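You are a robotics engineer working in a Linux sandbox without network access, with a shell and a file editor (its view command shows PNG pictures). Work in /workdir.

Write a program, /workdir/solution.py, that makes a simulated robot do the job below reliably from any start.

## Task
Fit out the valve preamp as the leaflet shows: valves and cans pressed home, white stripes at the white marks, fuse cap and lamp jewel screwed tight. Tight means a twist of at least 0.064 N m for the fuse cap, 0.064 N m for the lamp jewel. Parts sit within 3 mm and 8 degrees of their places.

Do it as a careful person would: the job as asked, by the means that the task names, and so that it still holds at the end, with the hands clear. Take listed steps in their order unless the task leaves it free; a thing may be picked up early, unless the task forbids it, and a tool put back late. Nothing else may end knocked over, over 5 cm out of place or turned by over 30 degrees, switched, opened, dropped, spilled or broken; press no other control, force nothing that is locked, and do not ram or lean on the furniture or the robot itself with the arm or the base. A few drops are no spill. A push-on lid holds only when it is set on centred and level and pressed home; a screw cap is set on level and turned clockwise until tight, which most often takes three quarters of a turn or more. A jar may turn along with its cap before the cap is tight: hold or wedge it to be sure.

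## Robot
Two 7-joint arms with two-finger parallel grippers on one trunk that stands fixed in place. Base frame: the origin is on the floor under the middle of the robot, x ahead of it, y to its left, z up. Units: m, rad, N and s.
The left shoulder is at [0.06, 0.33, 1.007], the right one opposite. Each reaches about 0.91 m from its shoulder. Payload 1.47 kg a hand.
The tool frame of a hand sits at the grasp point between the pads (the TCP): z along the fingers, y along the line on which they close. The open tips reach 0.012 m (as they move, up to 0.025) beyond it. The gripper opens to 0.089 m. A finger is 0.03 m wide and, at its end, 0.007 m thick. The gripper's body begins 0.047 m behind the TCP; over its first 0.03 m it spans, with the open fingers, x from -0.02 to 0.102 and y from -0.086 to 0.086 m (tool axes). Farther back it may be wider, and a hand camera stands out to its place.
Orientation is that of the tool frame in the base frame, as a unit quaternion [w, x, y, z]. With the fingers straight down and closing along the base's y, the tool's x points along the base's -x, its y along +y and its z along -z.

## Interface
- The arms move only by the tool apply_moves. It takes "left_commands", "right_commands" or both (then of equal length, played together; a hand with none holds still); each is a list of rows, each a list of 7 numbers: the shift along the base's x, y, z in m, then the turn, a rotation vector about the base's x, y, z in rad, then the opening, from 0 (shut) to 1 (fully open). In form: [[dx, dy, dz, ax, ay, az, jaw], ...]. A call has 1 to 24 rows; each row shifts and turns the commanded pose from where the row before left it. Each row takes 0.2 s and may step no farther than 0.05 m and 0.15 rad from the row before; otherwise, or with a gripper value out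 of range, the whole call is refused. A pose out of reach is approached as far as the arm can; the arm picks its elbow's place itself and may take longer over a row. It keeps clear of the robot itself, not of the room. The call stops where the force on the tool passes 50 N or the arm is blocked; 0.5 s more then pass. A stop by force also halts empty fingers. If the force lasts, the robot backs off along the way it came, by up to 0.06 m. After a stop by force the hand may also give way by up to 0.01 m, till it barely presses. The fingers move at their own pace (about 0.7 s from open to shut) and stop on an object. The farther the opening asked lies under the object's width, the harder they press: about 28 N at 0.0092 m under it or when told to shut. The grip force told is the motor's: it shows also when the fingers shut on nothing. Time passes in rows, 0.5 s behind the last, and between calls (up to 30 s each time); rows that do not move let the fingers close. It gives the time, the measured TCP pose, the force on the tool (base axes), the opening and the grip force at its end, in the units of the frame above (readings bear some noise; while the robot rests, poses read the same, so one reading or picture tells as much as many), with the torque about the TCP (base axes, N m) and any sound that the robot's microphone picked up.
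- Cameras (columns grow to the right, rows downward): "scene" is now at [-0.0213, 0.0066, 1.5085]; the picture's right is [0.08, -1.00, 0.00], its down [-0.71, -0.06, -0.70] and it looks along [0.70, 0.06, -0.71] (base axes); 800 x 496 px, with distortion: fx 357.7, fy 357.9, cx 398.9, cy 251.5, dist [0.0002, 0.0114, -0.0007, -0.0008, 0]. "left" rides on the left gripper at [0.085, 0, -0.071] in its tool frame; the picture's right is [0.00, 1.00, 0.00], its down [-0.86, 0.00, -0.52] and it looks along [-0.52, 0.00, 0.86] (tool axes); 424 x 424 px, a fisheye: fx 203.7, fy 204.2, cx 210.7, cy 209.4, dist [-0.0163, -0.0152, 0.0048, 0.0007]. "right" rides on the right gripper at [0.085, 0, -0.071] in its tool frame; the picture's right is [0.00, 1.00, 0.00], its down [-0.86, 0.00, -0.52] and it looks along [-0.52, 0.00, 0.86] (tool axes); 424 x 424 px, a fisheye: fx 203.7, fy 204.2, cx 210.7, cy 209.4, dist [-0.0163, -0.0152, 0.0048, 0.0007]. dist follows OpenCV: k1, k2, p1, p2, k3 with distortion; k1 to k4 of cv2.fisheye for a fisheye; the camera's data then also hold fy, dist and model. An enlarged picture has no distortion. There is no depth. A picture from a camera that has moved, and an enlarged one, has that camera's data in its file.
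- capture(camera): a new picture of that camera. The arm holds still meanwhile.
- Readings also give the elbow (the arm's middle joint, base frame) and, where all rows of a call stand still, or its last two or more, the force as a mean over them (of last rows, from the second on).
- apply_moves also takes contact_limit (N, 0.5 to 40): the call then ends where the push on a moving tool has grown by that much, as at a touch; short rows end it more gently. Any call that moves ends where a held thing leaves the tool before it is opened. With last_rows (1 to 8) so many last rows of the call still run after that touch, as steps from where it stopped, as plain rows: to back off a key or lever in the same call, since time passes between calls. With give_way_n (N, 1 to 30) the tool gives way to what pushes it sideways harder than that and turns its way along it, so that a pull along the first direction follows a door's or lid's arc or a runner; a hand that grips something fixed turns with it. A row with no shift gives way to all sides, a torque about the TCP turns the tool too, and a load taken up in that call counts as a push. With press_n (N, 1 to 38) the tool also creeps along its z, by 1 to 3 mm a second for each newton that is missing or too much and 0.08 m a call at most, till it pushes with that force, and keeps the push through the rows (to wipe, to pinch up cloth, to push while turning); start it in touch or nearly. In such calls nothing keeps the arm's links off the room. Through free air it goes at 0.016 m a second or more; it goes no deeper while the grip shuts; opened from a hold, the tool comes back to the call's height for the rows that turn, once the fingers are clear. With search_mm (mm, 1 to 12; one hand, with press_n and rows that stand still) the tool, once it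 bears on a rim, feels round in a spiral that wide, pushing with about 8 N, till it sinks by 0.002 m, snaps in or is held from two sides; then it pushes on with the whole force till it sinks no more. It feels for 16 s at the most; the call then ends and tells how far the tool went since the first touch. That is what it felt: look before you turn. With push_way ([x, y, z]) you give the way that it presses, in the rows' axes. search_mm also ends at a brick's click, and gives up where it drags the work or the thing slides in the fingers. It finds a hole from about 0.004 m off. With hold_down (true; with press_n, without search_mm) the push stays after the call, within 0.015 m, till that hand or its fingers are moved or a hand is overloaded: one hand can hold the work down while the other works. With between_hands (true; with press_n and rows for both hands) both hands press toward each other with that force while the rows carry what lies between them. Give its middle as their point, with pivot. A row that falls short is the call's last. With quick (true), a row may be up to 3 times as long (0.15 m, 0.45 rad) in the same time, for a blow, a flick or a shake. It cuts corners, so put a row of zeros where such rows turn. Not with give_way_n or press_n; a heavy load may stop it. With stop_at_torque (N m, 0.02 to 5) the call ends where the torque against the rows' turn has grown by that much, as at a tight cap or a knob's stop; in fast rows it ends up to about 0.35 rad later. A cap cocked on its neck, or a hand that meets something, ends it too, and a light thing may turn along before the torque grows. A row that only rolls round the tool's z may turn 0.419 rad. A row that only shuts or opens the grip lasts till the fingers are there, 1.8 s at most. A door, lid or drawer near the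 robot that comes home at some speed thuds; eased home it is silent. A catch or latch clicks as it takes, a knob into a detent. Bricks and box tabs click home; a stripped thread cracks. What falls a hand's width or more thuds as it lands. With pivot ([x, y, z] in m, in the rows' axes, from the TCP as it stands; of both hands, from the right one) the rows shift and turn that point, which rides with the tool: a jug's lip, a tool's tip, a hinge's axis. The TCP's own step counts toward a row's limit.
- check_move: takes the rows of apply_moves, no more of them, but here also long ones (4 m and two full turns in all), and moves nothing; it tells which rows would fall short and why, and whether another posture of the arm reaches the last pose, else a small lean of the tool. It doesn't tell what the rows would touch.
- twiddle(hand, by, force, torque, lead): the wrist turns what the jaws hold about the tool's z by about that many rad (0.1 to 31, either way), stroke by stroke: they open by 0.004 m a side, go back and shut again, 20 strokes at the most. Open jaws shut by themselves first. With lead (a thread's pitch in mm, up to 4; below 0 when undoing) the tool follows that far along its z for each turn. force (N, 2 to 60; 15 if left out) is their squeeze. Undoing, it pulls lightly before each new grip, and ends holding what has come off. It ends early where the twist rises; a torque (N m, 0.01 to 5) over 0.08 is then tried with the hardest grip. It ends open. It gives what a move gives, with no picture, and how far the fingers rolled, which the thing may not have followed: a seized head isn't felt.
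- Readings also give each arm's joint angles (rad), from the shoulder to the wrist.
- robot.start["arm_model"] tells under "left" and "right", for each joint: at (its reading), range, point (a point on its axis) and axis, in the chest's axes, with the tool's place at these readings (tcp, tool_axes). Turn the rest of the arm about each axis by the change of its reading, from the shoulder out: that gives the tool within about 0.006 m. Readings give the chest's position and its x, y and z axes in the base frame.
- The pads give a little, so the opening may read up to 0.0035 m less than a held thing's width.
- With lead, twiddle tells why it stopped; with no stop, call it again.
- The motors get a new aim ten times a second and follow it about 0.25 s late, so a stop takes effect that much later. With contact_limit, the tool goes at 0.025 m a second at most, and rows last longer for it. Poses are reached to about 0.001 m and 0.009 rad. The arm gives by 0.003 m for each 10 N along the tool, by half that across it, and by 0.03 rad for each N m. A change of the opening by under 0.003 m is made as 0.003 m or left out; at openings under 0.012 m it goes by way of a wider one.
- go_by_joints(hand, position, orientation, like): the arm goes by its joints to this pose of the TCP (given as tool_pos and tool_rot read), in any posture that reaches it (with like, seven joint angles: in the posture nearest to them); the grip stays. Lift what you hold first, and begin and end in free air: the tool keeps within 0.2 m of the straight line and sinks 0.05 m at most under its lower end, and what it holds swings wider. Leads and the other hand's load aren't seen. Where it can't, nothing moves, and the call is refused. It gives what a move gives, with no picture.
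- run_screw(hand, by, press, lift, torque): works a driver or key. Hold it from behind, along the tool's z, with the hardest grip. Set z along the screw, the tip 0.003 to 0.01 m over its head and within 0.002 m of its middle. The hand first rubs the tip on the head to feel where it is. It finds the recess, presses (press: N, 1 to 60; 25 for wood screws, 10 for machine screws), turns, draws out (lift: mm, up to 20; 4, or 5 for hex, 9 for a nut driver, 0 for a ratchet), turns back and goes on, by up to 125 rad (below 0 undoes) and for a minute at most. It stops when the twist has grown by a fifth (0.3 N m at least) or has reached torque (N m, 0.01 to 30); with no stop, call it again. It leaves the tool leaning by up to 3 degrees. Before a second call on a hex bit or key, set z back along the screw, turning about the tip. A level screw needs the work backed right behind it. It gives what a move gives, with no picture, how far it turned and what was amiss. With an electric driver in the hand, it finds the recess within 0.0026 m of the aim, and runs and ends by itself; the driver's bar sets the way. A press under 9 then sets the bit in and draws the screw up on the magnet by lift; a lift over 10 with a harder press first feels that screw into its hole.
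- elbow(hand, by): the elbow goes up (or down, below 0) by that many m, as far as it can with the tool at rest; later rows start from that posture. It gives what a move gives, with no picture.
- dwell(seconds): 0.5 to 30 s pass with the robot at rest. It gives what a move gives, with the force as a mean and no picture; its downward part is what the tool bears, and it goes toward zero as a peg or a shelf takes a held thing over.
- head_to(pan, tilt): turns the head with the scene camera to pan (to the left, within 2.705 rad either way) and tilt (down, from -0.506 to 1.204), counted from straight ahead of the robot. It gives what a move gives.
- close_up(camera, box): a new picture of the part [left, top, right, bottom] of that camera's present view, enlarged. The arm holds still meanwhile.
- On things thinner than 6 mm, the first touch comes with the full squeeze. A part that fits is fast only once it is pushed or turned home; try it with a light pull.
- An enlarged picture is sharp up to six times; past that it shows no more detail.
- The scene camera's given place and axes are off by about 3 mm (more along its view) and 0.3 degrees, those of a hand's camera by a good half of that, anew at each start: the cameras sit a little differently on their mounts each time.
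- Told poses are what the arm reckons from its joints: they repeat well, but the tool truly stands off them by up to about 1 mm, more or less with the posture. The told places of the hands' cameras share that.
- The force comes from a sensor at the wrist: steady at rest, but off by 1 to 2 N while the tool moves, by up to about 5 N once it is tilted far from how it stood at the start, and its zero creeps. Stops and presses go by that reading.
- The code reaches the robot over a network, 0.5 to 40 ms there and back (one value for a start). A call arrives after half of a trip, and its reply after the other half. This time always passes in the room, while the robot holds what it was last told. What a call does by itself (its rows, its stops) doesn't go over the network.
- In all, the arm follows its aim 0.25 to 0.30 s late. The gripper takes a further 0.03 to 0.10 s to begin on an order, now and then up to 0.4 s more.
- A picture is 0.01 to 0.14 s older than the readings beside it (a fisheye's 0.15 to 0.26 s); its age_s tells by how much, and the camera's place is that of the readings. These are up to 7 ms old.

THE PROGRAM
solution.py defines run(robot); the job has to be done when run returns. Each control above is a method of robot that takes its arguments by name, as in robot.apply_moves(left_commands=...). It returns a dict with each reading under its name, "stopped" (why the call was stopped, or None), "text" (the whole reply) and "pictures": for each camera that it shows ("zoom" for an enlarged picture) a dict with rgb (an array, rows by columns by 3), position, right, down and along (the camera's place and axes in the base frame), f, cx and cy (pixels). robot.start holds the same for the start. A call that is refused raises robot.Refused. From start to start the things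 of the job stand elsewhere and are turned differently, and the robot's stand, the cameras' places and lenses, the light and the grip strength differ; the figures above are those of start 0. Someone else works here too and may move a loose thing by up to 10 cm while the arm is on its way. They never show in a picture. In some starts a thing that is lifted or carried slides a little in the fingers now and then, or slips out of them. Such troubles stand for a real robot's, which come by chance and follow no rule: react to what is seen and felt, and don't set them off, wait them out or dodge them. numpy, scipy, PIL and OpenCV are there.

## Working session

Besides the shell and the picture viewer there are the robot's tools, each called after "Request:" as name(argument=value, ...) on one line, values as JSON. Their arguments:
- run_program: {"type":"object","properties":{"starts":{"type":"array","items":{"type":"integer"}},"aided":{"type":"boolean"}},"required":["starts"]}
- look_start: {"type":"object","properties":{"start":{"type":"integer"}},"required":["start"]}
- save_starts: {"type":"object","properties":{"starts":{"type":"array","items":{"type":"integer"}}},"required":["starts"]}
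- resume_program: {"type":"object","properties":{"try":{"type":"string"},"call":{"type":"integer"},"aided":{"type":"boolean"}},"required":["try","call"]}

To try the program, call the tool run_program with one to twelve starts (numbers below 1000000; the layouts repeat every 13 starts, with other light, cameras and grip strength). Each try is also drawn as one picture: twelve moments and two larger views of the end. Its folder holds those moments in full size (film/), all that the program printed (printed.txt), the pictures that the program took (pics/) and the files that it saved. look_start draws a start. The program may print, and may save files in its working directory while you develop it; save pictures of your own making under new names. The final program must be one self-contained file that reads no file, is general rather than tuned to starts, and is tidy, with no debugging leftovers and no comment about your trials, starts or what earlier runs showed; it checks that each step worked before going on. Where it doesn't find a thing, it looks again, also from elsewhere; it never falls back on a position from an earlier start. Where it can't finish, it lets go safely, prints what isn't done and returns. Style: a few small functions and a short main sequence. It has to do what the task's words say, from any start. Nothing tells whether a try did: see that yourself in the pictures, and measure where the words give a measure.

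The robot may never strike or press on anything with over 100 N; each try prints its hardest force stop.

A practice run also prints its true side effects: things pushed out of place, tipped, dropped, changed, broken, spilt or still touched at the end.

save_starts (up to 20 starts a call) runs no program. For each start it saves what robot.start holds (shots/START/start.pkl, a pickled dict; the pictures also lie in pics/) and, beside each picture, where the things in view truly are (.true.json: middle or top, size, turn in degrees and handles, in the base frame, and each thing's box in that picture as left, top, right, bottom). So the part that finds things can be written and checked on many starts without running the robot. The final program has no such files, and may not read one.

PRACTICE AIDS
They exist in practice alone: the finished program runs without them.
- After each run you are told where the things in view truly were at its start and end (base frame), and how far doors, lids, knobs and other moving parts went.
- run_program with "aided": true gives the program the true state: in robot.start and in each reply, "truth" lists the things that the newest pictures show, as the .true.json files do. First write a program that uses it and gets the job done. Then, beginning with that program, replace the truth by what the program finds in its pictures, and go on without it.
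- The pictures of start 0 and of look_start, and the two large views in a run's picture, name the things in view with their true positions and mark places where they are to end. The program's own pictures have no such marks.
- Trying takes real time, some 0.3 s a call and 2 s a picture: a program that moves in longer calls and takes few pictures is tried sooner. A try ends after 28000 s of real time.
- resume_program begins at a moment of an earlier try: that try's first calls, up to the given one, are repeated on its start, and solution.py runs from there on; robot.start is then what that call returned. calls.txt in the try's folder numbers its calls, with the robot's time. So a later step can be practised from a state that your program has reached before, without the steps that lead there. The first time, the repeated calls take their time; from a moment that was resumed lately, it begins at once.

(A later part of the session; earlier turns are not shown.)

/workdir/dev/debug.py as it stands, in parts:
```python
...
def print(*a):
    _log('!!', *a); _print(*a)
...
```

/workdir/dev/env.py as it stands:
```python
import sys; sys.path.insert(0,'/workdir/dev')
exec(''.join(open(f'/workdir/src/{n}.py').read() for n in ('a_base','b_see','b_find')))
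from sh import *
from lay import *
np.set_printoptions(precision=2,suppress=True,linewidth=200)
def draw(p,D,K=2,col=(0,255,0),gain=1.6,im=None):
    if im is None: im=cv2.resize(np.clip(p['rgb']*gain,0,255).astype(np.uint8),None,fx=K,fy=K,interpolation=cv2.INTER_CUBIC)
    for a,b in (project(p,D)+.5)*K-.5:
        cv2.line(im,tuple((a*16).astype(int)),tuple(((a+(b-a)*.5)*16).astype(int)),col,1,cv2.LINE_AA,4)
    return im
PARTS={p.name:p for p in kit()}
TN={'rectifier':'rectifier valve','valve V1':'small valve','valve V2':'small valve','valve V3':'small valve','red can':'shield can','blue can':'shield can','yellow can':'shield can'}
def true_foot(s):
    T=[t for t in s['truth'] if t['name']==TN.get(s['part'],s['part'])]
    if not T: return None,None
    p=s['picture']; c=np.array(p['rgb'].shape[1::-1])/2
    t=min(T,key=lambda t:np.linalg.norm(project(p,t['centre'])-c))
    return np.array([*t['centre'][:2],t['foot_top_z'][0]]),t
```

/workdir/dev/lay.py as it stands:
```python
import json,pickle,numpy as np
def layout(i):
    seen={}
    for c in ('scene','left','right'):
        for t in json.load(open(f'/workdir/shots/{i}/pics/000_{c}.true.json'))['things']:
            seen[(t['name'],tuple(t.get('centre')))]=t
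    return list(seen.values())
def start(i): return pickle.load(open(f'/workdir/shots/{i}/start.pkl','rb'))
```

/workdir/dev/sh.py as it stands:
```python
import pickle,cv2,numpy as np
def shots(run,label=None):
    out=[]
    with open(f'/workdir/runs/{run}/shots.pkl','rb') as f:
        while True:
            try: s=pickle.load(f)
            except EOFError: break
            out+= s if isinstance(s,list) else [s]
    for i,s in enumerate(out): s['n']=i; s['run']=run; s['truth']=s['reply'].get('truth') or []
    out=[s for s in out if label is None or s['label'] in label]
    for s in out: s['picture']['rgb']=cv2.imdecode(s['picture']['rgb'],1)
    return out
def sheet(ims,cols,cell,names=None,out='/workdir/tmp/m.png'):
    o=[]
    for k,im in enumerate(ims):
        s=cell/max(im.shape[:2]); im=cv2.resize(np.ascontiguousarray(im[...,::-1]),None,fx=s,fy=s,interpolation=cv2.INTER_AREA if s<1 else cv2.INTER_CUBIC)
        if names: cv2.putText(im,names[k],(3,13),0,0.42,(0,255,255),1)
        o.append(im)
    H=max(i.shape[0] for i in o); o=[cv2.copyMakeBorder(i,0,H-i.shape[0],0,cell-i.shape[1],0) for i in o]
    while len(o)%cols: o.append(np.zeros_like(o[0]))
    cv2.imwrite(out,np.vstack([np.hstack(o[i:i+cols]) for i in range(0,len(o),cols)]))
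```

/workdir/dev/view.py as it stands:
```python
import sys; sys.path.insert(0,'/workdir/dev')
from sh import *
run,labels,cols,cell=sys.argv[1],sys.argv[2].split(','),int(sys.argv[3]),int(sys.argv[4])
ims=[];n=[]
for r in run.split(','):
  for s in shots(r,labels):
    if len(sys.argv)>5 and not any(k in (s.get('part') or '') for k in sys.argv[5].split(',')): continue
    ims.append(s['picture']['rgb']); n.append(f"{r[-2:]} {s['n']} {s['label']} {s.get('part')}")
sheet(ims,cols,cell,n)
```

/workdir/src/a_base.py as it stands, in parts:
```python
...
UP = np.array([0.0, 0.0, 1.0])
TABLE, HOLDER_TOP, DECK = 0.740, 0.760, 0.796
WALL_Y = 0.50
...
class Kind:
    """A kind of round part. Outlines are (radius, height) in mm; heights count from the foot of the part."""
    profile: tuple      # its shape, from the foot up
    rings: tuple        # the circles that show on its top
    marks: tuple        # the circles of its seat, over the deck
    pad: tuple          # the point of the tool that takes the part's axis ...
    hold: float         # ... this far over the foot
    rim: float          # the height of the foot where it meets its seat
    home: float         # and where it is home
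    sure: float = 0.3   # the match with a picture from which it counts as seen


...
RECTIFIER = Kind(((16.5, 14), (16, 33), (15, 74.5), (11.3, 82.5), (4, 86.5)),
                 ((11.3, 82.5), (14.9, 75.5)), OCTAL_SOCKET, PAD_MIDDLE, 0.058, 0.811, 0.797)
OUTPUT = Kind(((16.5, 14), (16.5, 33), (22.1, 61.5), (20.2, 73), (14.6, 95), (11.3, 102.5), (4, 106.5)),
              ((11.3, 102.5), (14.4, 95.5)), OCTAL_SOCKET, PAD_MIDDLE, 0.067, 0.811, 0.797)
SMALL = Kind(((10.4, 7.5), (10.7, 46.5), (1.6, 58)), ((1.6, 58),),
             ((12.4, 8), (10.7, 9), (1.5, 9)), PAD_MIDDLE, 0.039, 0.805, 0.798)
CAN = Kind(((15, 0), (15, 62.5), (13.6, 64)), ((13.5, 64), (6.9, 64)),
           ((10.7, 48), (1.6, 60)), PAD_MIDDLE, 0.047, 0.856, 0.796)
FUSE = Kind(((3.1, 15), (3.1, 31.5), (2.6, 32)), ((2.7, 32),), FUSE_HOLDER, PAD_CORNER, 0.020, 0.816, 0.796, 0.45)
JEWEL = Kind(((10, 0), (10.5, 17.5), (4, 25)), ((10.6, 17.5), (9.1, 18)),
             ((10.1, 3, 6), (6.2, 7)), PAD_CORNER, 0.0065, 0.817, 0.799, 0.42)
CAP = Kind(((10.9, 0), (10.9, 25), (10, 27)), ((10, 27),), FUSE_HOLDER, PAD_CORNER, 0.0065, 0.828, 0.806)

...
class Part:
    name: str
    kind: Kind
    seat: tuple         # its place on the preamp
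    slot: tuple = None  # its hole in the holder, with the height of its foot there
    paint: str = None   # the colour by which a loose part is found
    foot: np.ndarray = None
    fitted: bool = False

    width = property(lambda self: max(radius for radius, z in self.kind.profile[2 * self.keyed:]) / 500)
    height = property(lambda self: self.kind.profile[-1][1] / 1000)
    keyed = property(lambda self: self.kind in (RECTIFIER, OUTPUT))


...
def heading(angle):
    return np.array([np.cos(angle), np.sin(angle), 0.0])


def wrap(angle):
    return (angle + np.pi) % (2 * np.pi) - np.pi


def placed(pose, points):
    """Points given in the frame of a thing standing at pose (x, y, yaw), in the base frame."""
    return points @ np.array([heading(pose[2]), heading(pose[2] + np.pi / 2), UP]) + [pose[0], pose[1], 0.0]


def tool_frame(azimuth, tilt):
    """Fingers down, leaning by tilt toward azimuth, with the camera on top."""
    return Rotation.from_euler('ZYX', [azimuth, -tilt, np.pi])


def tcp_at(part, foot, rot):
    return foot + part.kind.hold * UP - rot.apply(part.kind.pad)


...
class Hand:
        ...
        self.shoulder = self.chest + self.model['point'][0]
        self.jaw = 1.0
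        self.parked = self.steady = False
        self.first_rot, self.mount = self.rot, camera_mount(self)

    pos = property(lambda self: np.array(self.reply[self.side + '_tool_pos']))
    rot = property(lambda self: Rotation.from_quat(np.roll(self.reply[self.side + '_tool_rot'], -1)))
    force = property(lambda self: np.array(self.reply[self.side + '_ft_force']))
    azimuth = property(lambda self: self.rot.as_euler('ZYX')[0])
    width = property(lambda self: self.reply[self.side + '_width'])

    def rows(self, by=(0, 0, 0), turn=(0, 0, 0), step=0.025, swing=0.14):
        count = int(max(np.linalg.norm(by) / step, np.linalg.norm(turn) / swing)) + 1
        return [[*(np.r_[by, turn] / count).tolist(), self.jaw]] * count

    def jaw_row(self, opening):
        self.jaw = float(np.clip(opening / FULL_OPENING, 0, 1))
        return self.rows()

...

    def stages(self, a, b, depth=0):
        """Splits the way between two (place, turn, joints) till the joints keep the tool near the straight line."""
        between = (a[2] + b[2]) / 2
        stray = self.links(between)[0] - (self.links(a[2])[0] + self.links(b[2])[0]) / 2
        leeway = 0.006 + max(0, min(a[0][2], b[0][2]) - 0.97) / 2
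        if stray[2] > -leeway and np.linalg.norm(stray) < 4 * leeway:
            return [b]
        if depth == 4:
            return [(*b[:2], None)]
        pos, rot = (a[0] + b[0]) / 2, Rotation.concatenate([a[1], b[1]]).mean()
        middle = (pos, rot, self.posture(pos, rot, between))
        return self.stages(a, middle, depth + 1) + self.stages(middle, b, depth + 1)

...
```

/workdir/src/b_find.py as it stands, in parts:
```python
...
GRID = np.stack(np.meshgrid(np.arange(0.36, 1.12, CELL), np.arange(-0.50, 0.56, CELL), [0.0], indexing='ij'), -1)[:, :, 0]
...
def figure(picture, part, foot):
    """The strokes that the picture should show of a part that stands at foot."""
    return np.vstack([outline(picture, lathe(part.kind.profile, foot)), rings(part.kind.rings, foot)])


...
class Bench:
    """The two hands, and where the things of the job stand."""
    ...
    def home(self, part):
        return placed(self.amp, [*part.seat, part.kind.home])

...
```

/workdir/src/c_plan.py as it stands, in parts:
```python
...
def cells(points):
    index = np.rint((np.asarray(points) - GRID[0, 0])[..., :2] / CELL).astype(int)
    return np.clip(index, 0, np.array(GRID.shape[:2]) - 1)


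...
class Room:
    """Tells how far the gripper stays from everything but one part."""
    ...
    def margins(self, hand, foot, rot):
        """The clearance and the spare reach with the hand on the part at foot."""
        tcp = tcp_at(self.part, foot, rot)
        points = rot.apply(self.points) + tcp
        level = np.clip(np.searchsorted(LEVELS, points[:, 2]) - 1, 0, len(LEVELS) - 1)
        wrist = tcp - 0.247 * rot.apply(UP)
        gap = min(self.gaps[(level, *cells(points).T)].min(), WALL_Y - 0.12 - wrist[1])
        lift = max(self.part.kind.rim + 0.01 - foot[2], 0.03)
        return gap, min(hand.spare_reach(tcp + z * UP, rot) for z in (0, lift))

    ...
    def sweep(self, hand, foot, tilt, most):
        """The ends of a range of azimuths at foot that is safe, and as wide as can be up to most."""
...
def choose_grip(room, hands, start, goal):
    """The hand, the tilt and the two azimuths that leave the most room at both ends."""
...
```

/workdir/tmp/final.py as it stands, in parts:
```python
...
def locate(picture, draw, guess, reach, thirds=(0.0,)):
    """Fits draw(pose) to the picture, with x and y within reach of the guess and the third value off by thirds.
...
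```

View /workdir/tmp/m.png

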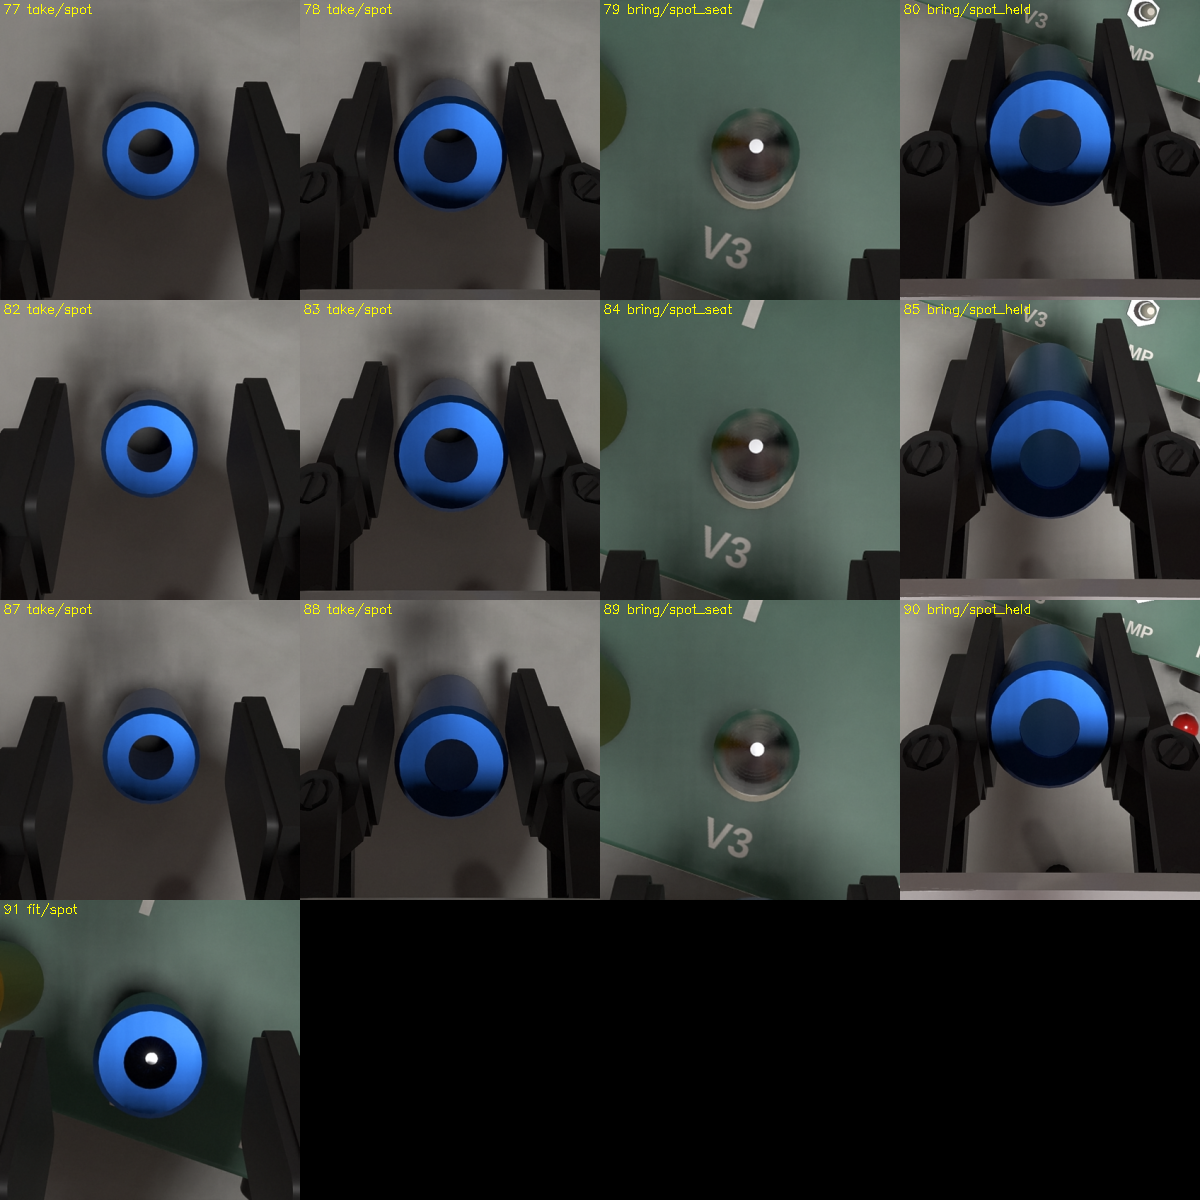

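```bash
cd /workdir; python3 dev/view.py 023_start7,023_start8 bring/spot_held 6 260
```

```text
(no output)
```

View /workdir/tmp/m.png

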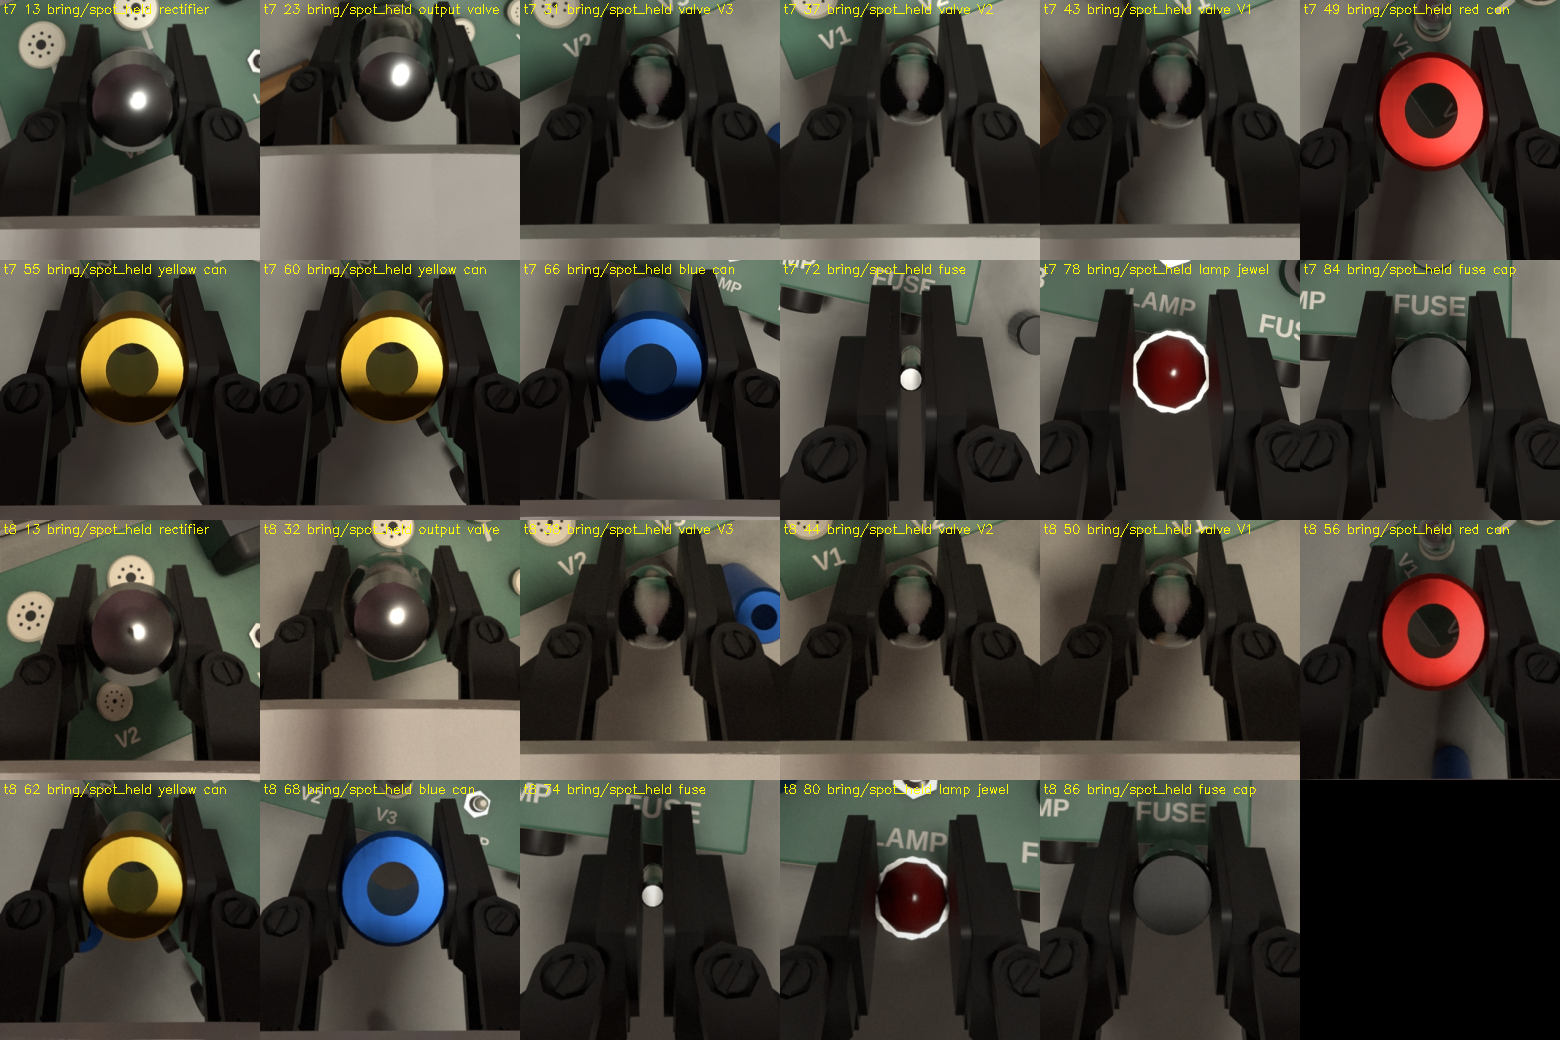

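```bash
cd /workdir; cat > dev/s1.py <<'E'
exec(open('/workdir/dev/env.py').read())
import pickle,glob,os
RUNS=[os.path.basename(d) for d in sorted(glob.glob('/workdir/runs/02[2-9]*')+glob.glob('/workdir/runs/0[3-9]*')) if os.path.exists(d+'/shots.pkl')]
def valve_shots(runs=RUNS,kinds=(RECTIFIER,OUTPUT,SMALL),labels=('take/spot','face_mark/spot','fit/spot')):
    out=[]
    for r in runs:
        for s in shots(r,labels):
            if s['part'] and PARTS[s['part']].kind in kinds:
                s['true'],s['t']=true_foot(s)
                s['ok']=s['t'] is not None and s['t']['tilt']<4 and np.linalg.norm(s['true']-s['foot'])<0.012
                out.append(s)
    return out
if __name__=='__main__':
    S=[s for s in valve_shots() if s['ok']]
    for s in S:
        p=s['picture'];part=PARTS[s['part']]; D=figure(p,part,s['foot'])-s['foot']
        s['fit'],s['score']=locate(p,lambda at:D+at,s['foot'],0.01)
    S.sort(key=lambda s:s['score']); print(len(S))
    sheet([draw(s['picture'],figure(s['picture'],PARTS[s['part']],s['fit']),1) for s in S[:20]],5,310,[f"{s['run'][-2:]} {s['label'][:4]} {s['part'][:9]} {s['score']:.2f}" for s in S[:20]])
E
python3 dev/s1.py
```

```text
207
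```

View /workdir/tmp/m.png

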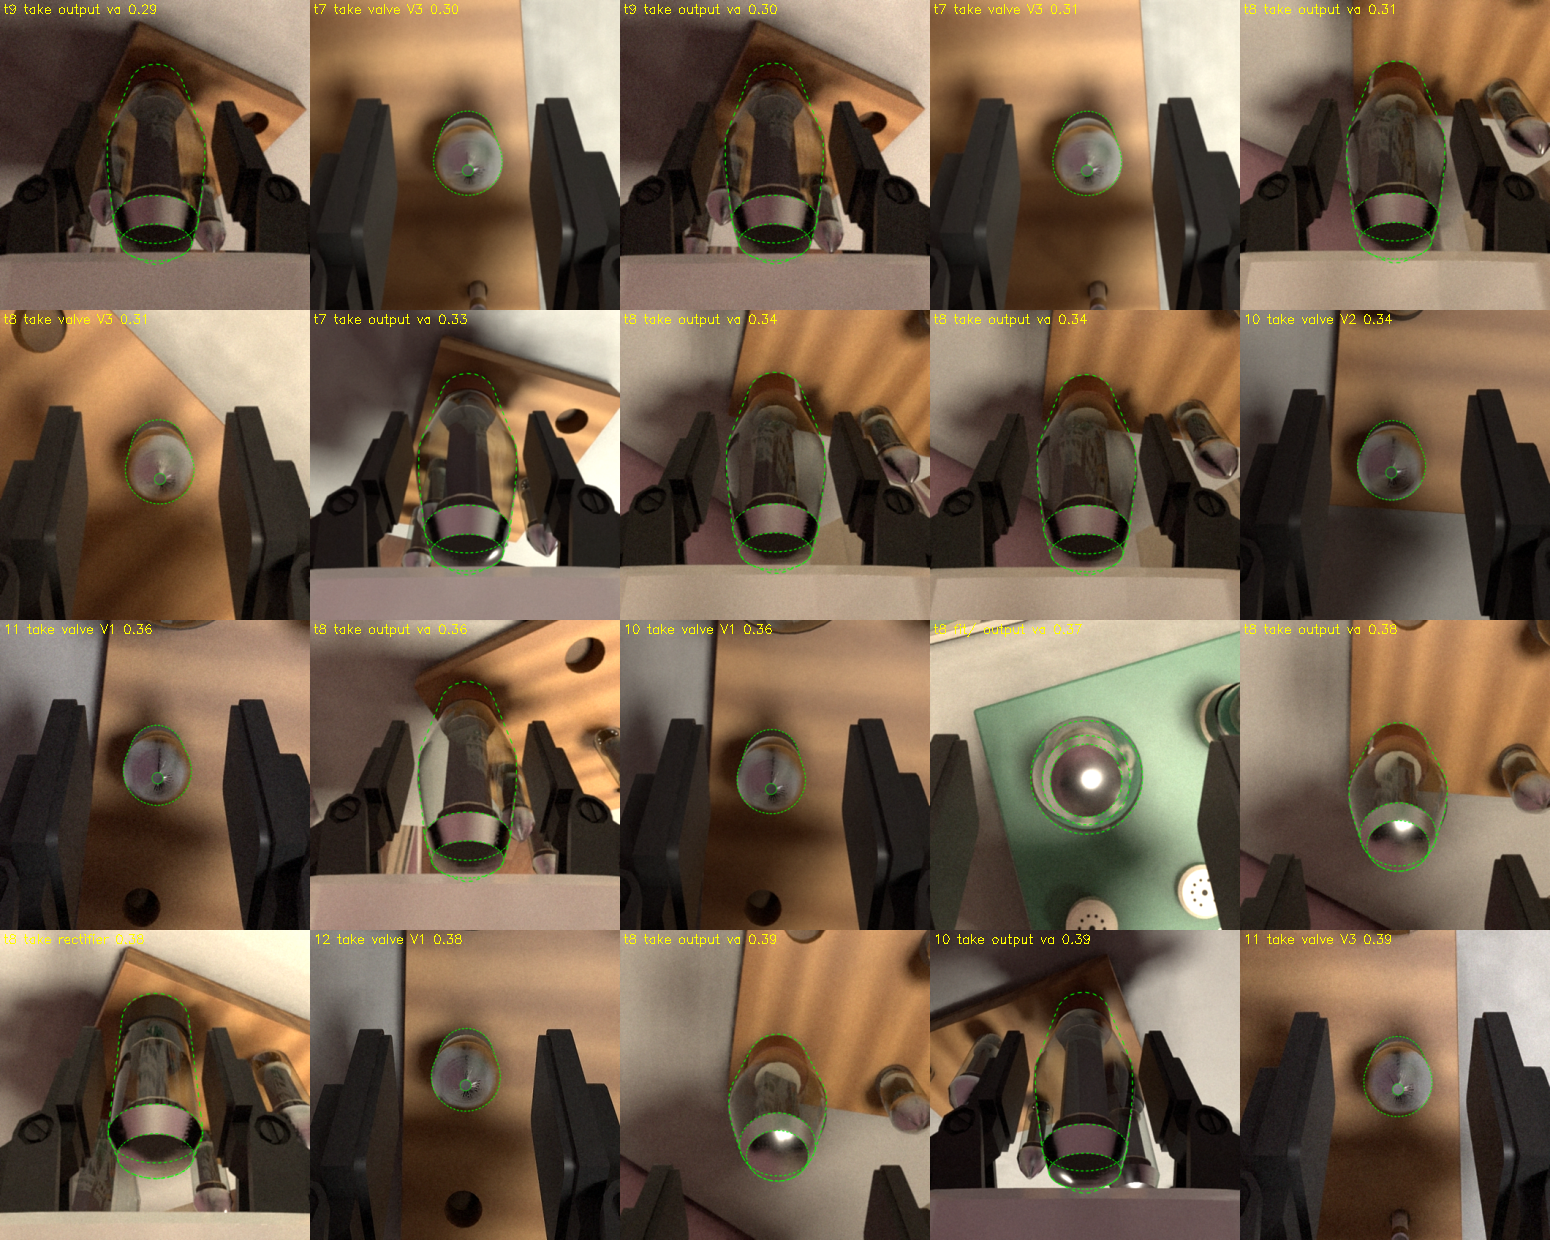

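```bash
cd /workdir; cat > dev/s2.py <<'E'
exec(open('/workdir/dev/s1.py').read().split("if __name__")[0])
S=valve_shots()
res={}
for s in S[::2]:
    p=s['picture'];part=PARTS[s['part']]
    if not s['ok']: 
        D=figure(p,part,s['foot'])-s['foot']; print('absent',s['run'],s['part'],s['label'],round(locate(p,lambda at:D+at,s['foot'],0.01)[1],2)); continue
    for a in (0,1.6,3.1,4.7):
        g=s['true']+0.022*heading(a); D=figure(p,part,g)-g
        res.setdefault(part.name[:5],[]).append(locate(p,lambda at:D+at,g,0.01)[1])
for k,v in res.items(): print(k,np.percentile(v,[50,90,99,100]))
E
python3 dev/s2.py; grep -h "seat score" runs/02[23]*/log.txt | awk '{print $4}' | sort -n | tr '\n' ' '; echo; grep -h " held " runs/02[23]*/log.txt | sed 's/.*score \([0-9.]*\).*/\1/' | sort -n | head -30 | tr '\n' ' '
```

```text
absent 023_start9 valve V3 take/spot 0.18
absent 023_start9 valve V3 take/spot 0.18
absent 023_start9 valve V2 take/spot 0.12
absent 023_start9 valve V1 take/spot 0.11
absent 023_start9 valve V1 take/spot 0.1
recti [0.09 0.15 0.21 0.22]
outpu [0.08 0.16 0.23 0.25]
valve [0.11 0.15 0.18 0.18]
0.39 0.44 0.48 0.49 0.50 0.51 0.55 0.59 0.59 0.60 0.60 0.62 0.63 0.64 0.65 0.65 0.65 0.65 0.66 0.67 0.67 0.67 0.67 0.67 0.67 0.67 0.68 0.68 0.69 0.69 0.70 0.70 0.70 0.71 0.72 0.72 0.73 0.73 0.73 0.74 0.74 0.74 0.74 0.74 0.75 0.75 0.75 0.75 0.75 0.75 0.75 0.76 0.76 0.76 0.76 0.77 0.77 0.77 0.77 0.77 0.77 0.77 0.83 0.84 0.84 0.84 0.85 
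0.39 0.40 0.42 0.43 0.45 0.46 0.46 0.47 0.47 0.48 0.49 0.51 0.52 0.54 0.54 0.55 0.55 0.55 0.57 0.57 0.59 0.60 0.63 0.65 0.66 0.67 0.67 0.67 0.67 0.68 
```

```bash
cd /workdir; cat dev/plan_test.py; cat dev/see_truth.py | head -70
```

```text
import sys,time; sys.path.insert(0,'dev')
from lay import *
exec(open('src/a_base.py').read()); exec(open('src/c_plan.py').read())
class B: pass
class Rb: pass
M=lambda m:'%d,%d'%(min(m[0],0.02)*1000,min(m[1],.099)*1000)
for i in range(13):
    L=layout(i); s=start(i); rb=Rb(); rb.start=s; hands=[Hand(rb,'left'),Hand(rb,'right')]
    g=lambda n:[t for t in L if t['name']==n]
    P=lambda t:np.array([*t['centre'][:2],np.radians(t['yaw'])])
    b=B(); b.parts=kit(); b.amp=P(g('valve preamp')[0])
    if g('valve holder'): b.holder=P(g('valve holder')[0])
    else:
        o=g('output valve')[0]; a=np.radians(o['yaw']-55); b.holder=np.array([*(np.array(o['centre'])-placed([0,0,a],[-0.036,0.062,0]))[:2],a])
    b.others=np.zeros(GRID_SHAPE)
    for x,top in((0.57,.82),(0.643,.82),(0.727,.845)): block(b.others,[x,-0.282,0],-0.018,0.018,-0.018,0.018,top+0.004)
    loose=g('shield can')[:3]+g('lamp jewel')+g('fuse cap')
    for p,t in zip([p for p in b.parts if p.slot is None],loose): p.foot=np.array([*t['centre'][:2],TABLE])
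    for p in b.parts:
        if p.slot: p.foot=placed(b.holder,p.slot)
    out=[];t0=time.time()
    for p in b.parts:
        room=Room(b,p); goal=placed(b.amp,[*p.seat,p.home])
        try:
            h,t,a,c=choose_grip(room,hands,p.foot,goal)
            out.append('%s%d %d>%d %s %s'%(h.side[0],np.degrees(t)+.5,np.degrees(a),np.degrees(c),M(room.margins(h,p.foot,tool_frame(a,t))),M(room.margins(h,goal,tool_frame(c,t)))))
            if p.kind=='screw': out[-1]+=' sw%s'%np.degrees(room.sweep(h,goal,t)).astype(int)
        except Trouble as e: out.append('NONE')
        p.foot=goal; p.fitted=True
    print(i,' | '.join(out),'%.1f'%(time.time()-t0))


import pickle, builtins
def print(*a):
    with open('log.txt', 'a') as f:
        builtins.print(*a, file=f)
SHOTS = []
LAST = {}
NAMES = {'octal': None, 'small': 'small valve', 'can': 'shield can'}


def close_up(robot, camera, *box):
    reply = robot.close_up(camera=camera, box=[int(round(edge)) for edge in box])
    LAST['truth'] = reply.get('truth')
    LAST['reply'] = {'truth': reply.get('truth')}
    for hand in LAST.get('hands', []):
        if hand.side == camera:
            LAST['reply'].update(side=camera, pos=hand.pos, rot=hand.rot.as_quat(), width=hand.width)
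    return reply['pictures']['zoom']


def keep(label, picture, **more):
    small = dict(picture, rgb=cv2.imencode('.png', picture['rgb'])[1])
    SHOTS.append(dict(label=label, picture=small, reply=LAST['reply'], **more))
    with open('shots.pkl', 'ab') as f:
        pickle.dump(SHOTS.pop(), f)


def true(name):
    return [t for t in LAST['truth'] if t['name'] == name]


def true_name(part):
    return 'rectifier valve' if part.name == 'rectifier' else NAMES.get(part.kind) or part.name


def pose_of(t):
    return np.array([*t['centre'][:2], np.radians(t['yaw'])])


def foot_of(t):
    return np.array([*t['centre'][:2], t['foot_top_z'][0]])


def true_part(part, near):
    found = true(true_name(part))
    return min(found, key=lambda t: np.linalg.norm(foot_of(t)[:2] - near[:2])) if found else None


class Bench:
    def __init__(self, robot):
        self.robot, self.parts = robot, kit()
        self.hands = [Hand(robot, 'left'), Hand(robot, 'right')]
        self.amp = self.holder = None
        LAST['hands'] = self.hands
        self.others = np.zeros(GRID_SHAPE)
        for x, top in ((0.57, .82), (0.643, .82), (0.727, .845)):
            block(self.others, [x, -0.282, 0], -0.018, 0.018, -0.018, 0.018, top + 0.004)

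    def survey(self):
        for hand in self.hands:
            hand.park()
        first = self.robot.start['pictures']['scene']
        corners = project(first, [[x, y, z] for x in (0.47, 0.95) for y in (-0.36, 0.48) for z in (TABLE, 0.86)])
        picture = close_up(self.robot, 'scene', *corners.min(0), *corners.max(0))
        keep('survey', picture)
        if self.amp is None:
            corners = project(first, [[x, y, z] for x in (1.0,) for y in (-0.2, 0.3) for z in (TABLE, 1.02)])
            truth = LAST['truth']
            keep('leaflet', close_up(self.robot, 'scene', *corners.min(0), *corners.max(0)))
```

```bash
cd /workdir; cp -r src tmp/src_023; python3 - <<'E'
import re
def sub(f,a,b,n=1):
    s=open(f).read(); assert s.count(a)>=1,(f,a); assert n!=1 or s.count(a)==1,(f,a,s.count(a)); open(f,'w').write(s.replace(a,b))
A,B,F,C,D=[f'src/{n}.py' for n in('a_base','b_see','b_find','c_plan','d_job')]
sub(A,"    sure: float = 0.3   # the match","    sure: float = 0.23  # the match")
sub(A,"PAD_MIDDLE, 0.047, 0.856, 0.796)","PAD_MIDDLE, 0.047, 0.856, 0.796, 0.3)")
sub(A,"PAD_CORNER, 0.0065, 0.828, 0.806)","PAD_CORNER, 0.0065, 0.828, 0.806, 0.3)")
sub(A,"""    foot: np.ndarray = None
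""","""    foot: np.ndarray = None
    pad: np.ndarray = 0  # by how much it is off its place in the fingers, in the tool's axes
""".replace('pad:','slid:'))
sub(A,"rot.apply(part.kind.pad)\n","rot.apply(np.add(part.kind.pad, part.slid))\n")
sub(A,"""    azimuth = property(lambda self: self.rot.as_euler('ZYX')[0])
""","""    azimuth = property(lambda self: self.rot.as_euler('ZYX')[0])
    tilt = property(lambda self: -self.rot.as_euler('ZYX')[1])
""")
sub(A,"""    def stages(self""","""    def elbow(self, pos, rot):
        \"\"\"About where the elbow goes while the wrist is straight.\"\"\"
        line = unit(pos - self.shoulder)
        return self.shoulder + 0.22 * line + 0.26 * unit(np.cross(line, np.cross(line, rot.apply(UP))))

    def stages(self""")
sub(A,"""def wrap(angle):""","""def unit(vector):
    return vector / np.linalg.norm(vector)


def wrap(angle):""")
sub(C,"""        gap = min(self.gaps[(level, *cells(points).T)].min(), WALL_Y - 0.12 - wrist[1])
""","""        wall = WALL_Y - max(wrist[1] + 0.12, hand.elbow(tcp, rot)[1] + 0.135)
        gap = min(self.gaps[(level, *cells(points).T)].min(), wall)
""")
E
cat > dev/plan_test.py <<'E'
import time
exec(open('/workdir/dev/env.py').read()); exec(open('/workdir/src/c_plan.py').read())
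class Rb:
    def __init__(s,i): s.start=start(i)
    def close_up(s,camera,box): return {'pictures':{'zoom':s.start['pictures']['scene']}}
M=lambda m:'%d,%d'%(min(m[0],0.02)*1000,min(m[1],.099)*1000)
for i in map(int,sys.argv[1:] or range(13)):
    L=layout(i); b=Bench(Rb(i)); hands=b.hands
    g=lambda n:[t for t in L if t['name']==n]
    P=lambda t:np.array([*t['centre'][:2],np.radians(t['yaw'])])
    b.amp=P(g('valve preamp')[0])
    if g('valve holder'): b.holder=P(g('valve holder')[0])
    else:
        o=g('output valve')[0]; a=np.radians(o['yaw']-55); b.holder=np.array([*(np.array(o['centre'])-placed([0,0,a],np.array([-0.036,0.062,0])))[:2],a])
    b.others=np.zeros(GRID.shape[:2])
    for x,top in((0.57,.82),(0.643,.82),(0.727,.845)): b.others[(abs(GRID[...,0]-x)<.019)&(abs(GRID[...,1]+.282)<.019)]=top+.004
    loose=g('shield can')[:3]+g('lamp jewel')+g('fuse cap')
    for p,t in zip([p for p in b.parts if p.slot is None],loose): p.foot=np.array([*t['centre'][:2],TABLE])
    for p in b.parts:
        if p.slot: p.foot=placed(b.holder,p.slot)
    out=[];t0=time.time()
    for p in b.parts:
        room=Room(b,p); goal=b.home(p)
        try:
            h,t,a,c=choose_grip(room,hands,p.foot,goal)
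            out.append('%s%d %d>%d %s %s'%(h.side[0],np.degrees(t)+.5,np.degrees(a),np.degrees(c),M(room.margins(h,p.foot,tool_frame(a,t))),M(room.margins(h,goal,tool_frame(c,t)))))
            if p.keyed: out[-1]+=' e%.3f'%h.elbow(tcp_at(p,p.foot,tool_frame(a,t)),tool_frame(a,t))[1]
            if p.kind in (JEWEL,CAP): out[-1]+=' sw%s'%np.degrees(room.sweep(h,goal,t,np.radians(70))).astype(int)
        except Trouble as e: out.append('NONE')
        p.foot=goal; p.fitted=True
    print(i,' | '.join(out),'%.1f'%(time.time()-t0))
E
python3 dev/plan_test.py
```

```text
0 l35 -3>-21 14,99 20,42 e0.267 | l30 -2>-16 20,99 17,46 e0.316 | l30 -6>-24 20,99 20,92 | l30 2>-25 18,99 15,99 | l30 0>-26 20,99 16,99 | r45 18>54 14,99 14,43 | r45 -19>60 8,99 8,64 | r30 29>57 15,99 9,53 | r40 48>8 20,44 12,99 | r40 31>8 15,99 10,99 sw[ 3 28] | r40 -2>-1 10,99 14,99 sw[-41  23] 4.9
1 l45 0>-19 15,99 20,39 e0.271 | l40 1>-14 20,99 18,48 e0.335 | l30 -3>-22 20,99 20,64 | l30 10>-23 18,99 16,82 | l30 2>-18 19,99 14,97 | l35 -37>-18 19,50 12,99 | r45 -53>55 9,99 6,29 | r35 21>22 20,99 8,44 | r40 50>14 20,37 12,99 | r35 18>13 20,99 10,74 sw[ 8 28] | r40 -50>0 12,99 14,99 sw[-30  29] 4.7
2 l50 -2>-21 15,99 20,35 e0.248 | l45 -1>-21 20,99 18,38 e0.323 | l30 -6>-23 20,99 20,56 | l30 2>-29 20,99 14,66 | l30 0>-30 20,99 14,71 | r45 -18>36 12,99 8,9 | r45 32>54 18,99 8,33 | r35 25>15 20,99 8,52 | r35 50>3 20,47 10,99 | r45 -28>-2 12,99 12,99 sw[-12  32] | r30 30>-6 20,99 10,93 sw[-26   8] 4.5
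3 l45 48>-24 12,99 20,37 e0.116 | l35 -1>-19 20,99 20,40 e0.322 | l30 -15>-28 20,99 20,58 | l30 -14>-24 16,99 15,82 | l30 -5>-25 20,99 15,99 | r25 0>40 5,99 6,13 | r25 -64>51 8,99 8,32 | r30 30>18 20,99 8,85 | r35 40>0 20,68 12,99 | r40 17>13 20,99 10,99 sw[ 3 33] | r35 -12>0 12,99 12,99 sw[-15  19] 4.5
4 l50 -10>-24 15,99 20,29 e0.278 | l45 -4>-19 20,99 17,37 e0.308 | l30 -8>-26 20,99 20,49 | l30 1>-32 16,99 15,61 | l30 -1>-33 20,99 15,70 | r45 29>44 20,99 12,38 | r40 16>51 20,99 8,51 | r30 34>53 20,99 9,49 | r35 50>-4 20,61 11,99 | r40 16>0 20,99 10,99 sw[-5 24] | r35 24>-9 20,99 12,99 sw[-34  10] 4.9
5 l45 35>-24 12,99 20,44 e0.134 | l35 1>-19 20,99 20,47 e0.335 | l30 -22>-27 15,99 20,64 | l30 -3>-23 20,99 16,89 | l30 -1>-19 20,99 15,99 | r35 16>51 15,99 11,40 | r25 -64>52 8,99 8,30 | r30 28>18 20,99 8,83 | r30 46>4 20,71 12,99 | r45 -39>9 5,99 14,99 sw[ 0 54] | r35 20>0 20,99 14,99 sw[-30  29] 4.5
6 l50 27>-22 15,99 20,28 e0.114 | l40 -1>-17 20,99 20,44 e0.323 | l35 5>-26 14,99 20,49 | l30 -4>-22 20,99 16,64 | l30 -3>-13 20,99 16,91 | r45 12>0 16,99 11,37 | r35 -85>56 8,69 6,32 | r30 25>27 20,99 8,50 | r35 44>9 20,69 12,93 | r40 -16>18 14,99 10,99 sw[13 48] | r35 30>9 20,99 11,93 sw[-15  29] 4.7
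7 l40 25>-20 14,99 20,57 e0.179 | l30 1>-15 20,99 18,52 e0.337 | l30 3>-23 15,99 20,89 | l30 0>-19 20,99 16,99 | l30 0>-20 20,99 16,99 | r45 37>54 14,99 11,41 | r40 21>66 20,99 8,38 | r30 31>22 20,99 8,60 | r35 47>3 20,59 12,99 | r40 -16>13 14,99 10,99 sw[ 8 33] | r35 13>3 12,99 12,99 sw[-21  23] 4.3
8 l45 46>-23 13,99 20,29 e0.129 | l40 2>-18 20,99 20,42 e0.340 | l30 -12>-26 16,99 20,51 | l30 -5>-22 17,99 15,73 | l30 -1>-23 20,99 15,91 | r40 18>50 18,99 11,31 | r40 -84>62 10,87 8,42 | r35 -9>13 12,99 9,79 | r35 45>0 20,82 12,99 | r40 27>9 20,99 10,99 sw[ 4 44] | r35 17>0 19,99 12,99 sw[-29  20] 4.5
9 l45 -6>-21 15,99 20,35 e0.299 | l35 0>-16 20,99 20,40 e0.328 | l30 -4>-24 20,99 20,54 | l30 9>-21 18,99 16,80 | l30 2>-17 20,99 16,99 | r45 13>57 15,99 11,33 | r45 -33>68 11,99 8,34 | r30 32>24 20,99 8,50 | r40 50>6 20,32 14,99 | r40 17>20 19,99 9,99 sw[10 30] | r30 23>6 20,99 12,86 sw[-18  26] 4.7
10 l55 9>-22 16,99 20,8 e0.157 | l45 0>-17 20,99 20,31 e0.332 | l40 -1>-25 19,99 20,37 | l35 1>-17 20,99 16,54 | l30 0>-18 20,99 16,66 | r50 30>0 20,99 12,29 | r40 -38>55 12,99 6,26 | r35 31>26 20,99 8,46 | r35 48>13 20,55 12,71 | r40 18>17 20,99 9,78 sw[12 32] | r35 28>8 20,99 12,70 sw[-11  33] 4.5
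11 l55 4>-22 14,99 20,26 e0.196 | l50 1>-22 20,99 14,25 e0.335 | l35 -5>-24 18,99 20,59 | l35 2>-35 20,99 15,61 | l35 1>-35 20,99 16,59 | l30 -39>-25 20,99 12,45 | r45 -40>47 8,99 9,32 | r35 25>49 20,99 9,38 | r35 49>2 20,44 9,99 | r45 0>1 15,99 9,99 sw[-18  21] | r35 22>-12 16,99 11,99 sw[-37   7] 4.3
12 l55 5>-23 14,99 20,24 e0.143 | l45 -3>-18 20,99 20,36 e0.311 | l35 -5>-26 19,99 20,47 | l30 -3>-22 20,99 15,54 | l30 -3>-23 20,99 16,73 | r45 33>54 12,99 12,27 | r40 -43>61 14,99 8,29 | r30 26>17 20,99 8,49 | r35 45>4 20,75 12,99 | r45 5>8 5,99 14,99 sw[-1 48] | r35 24>4 20,99 12,99 sw[-20  24] 4.3
```

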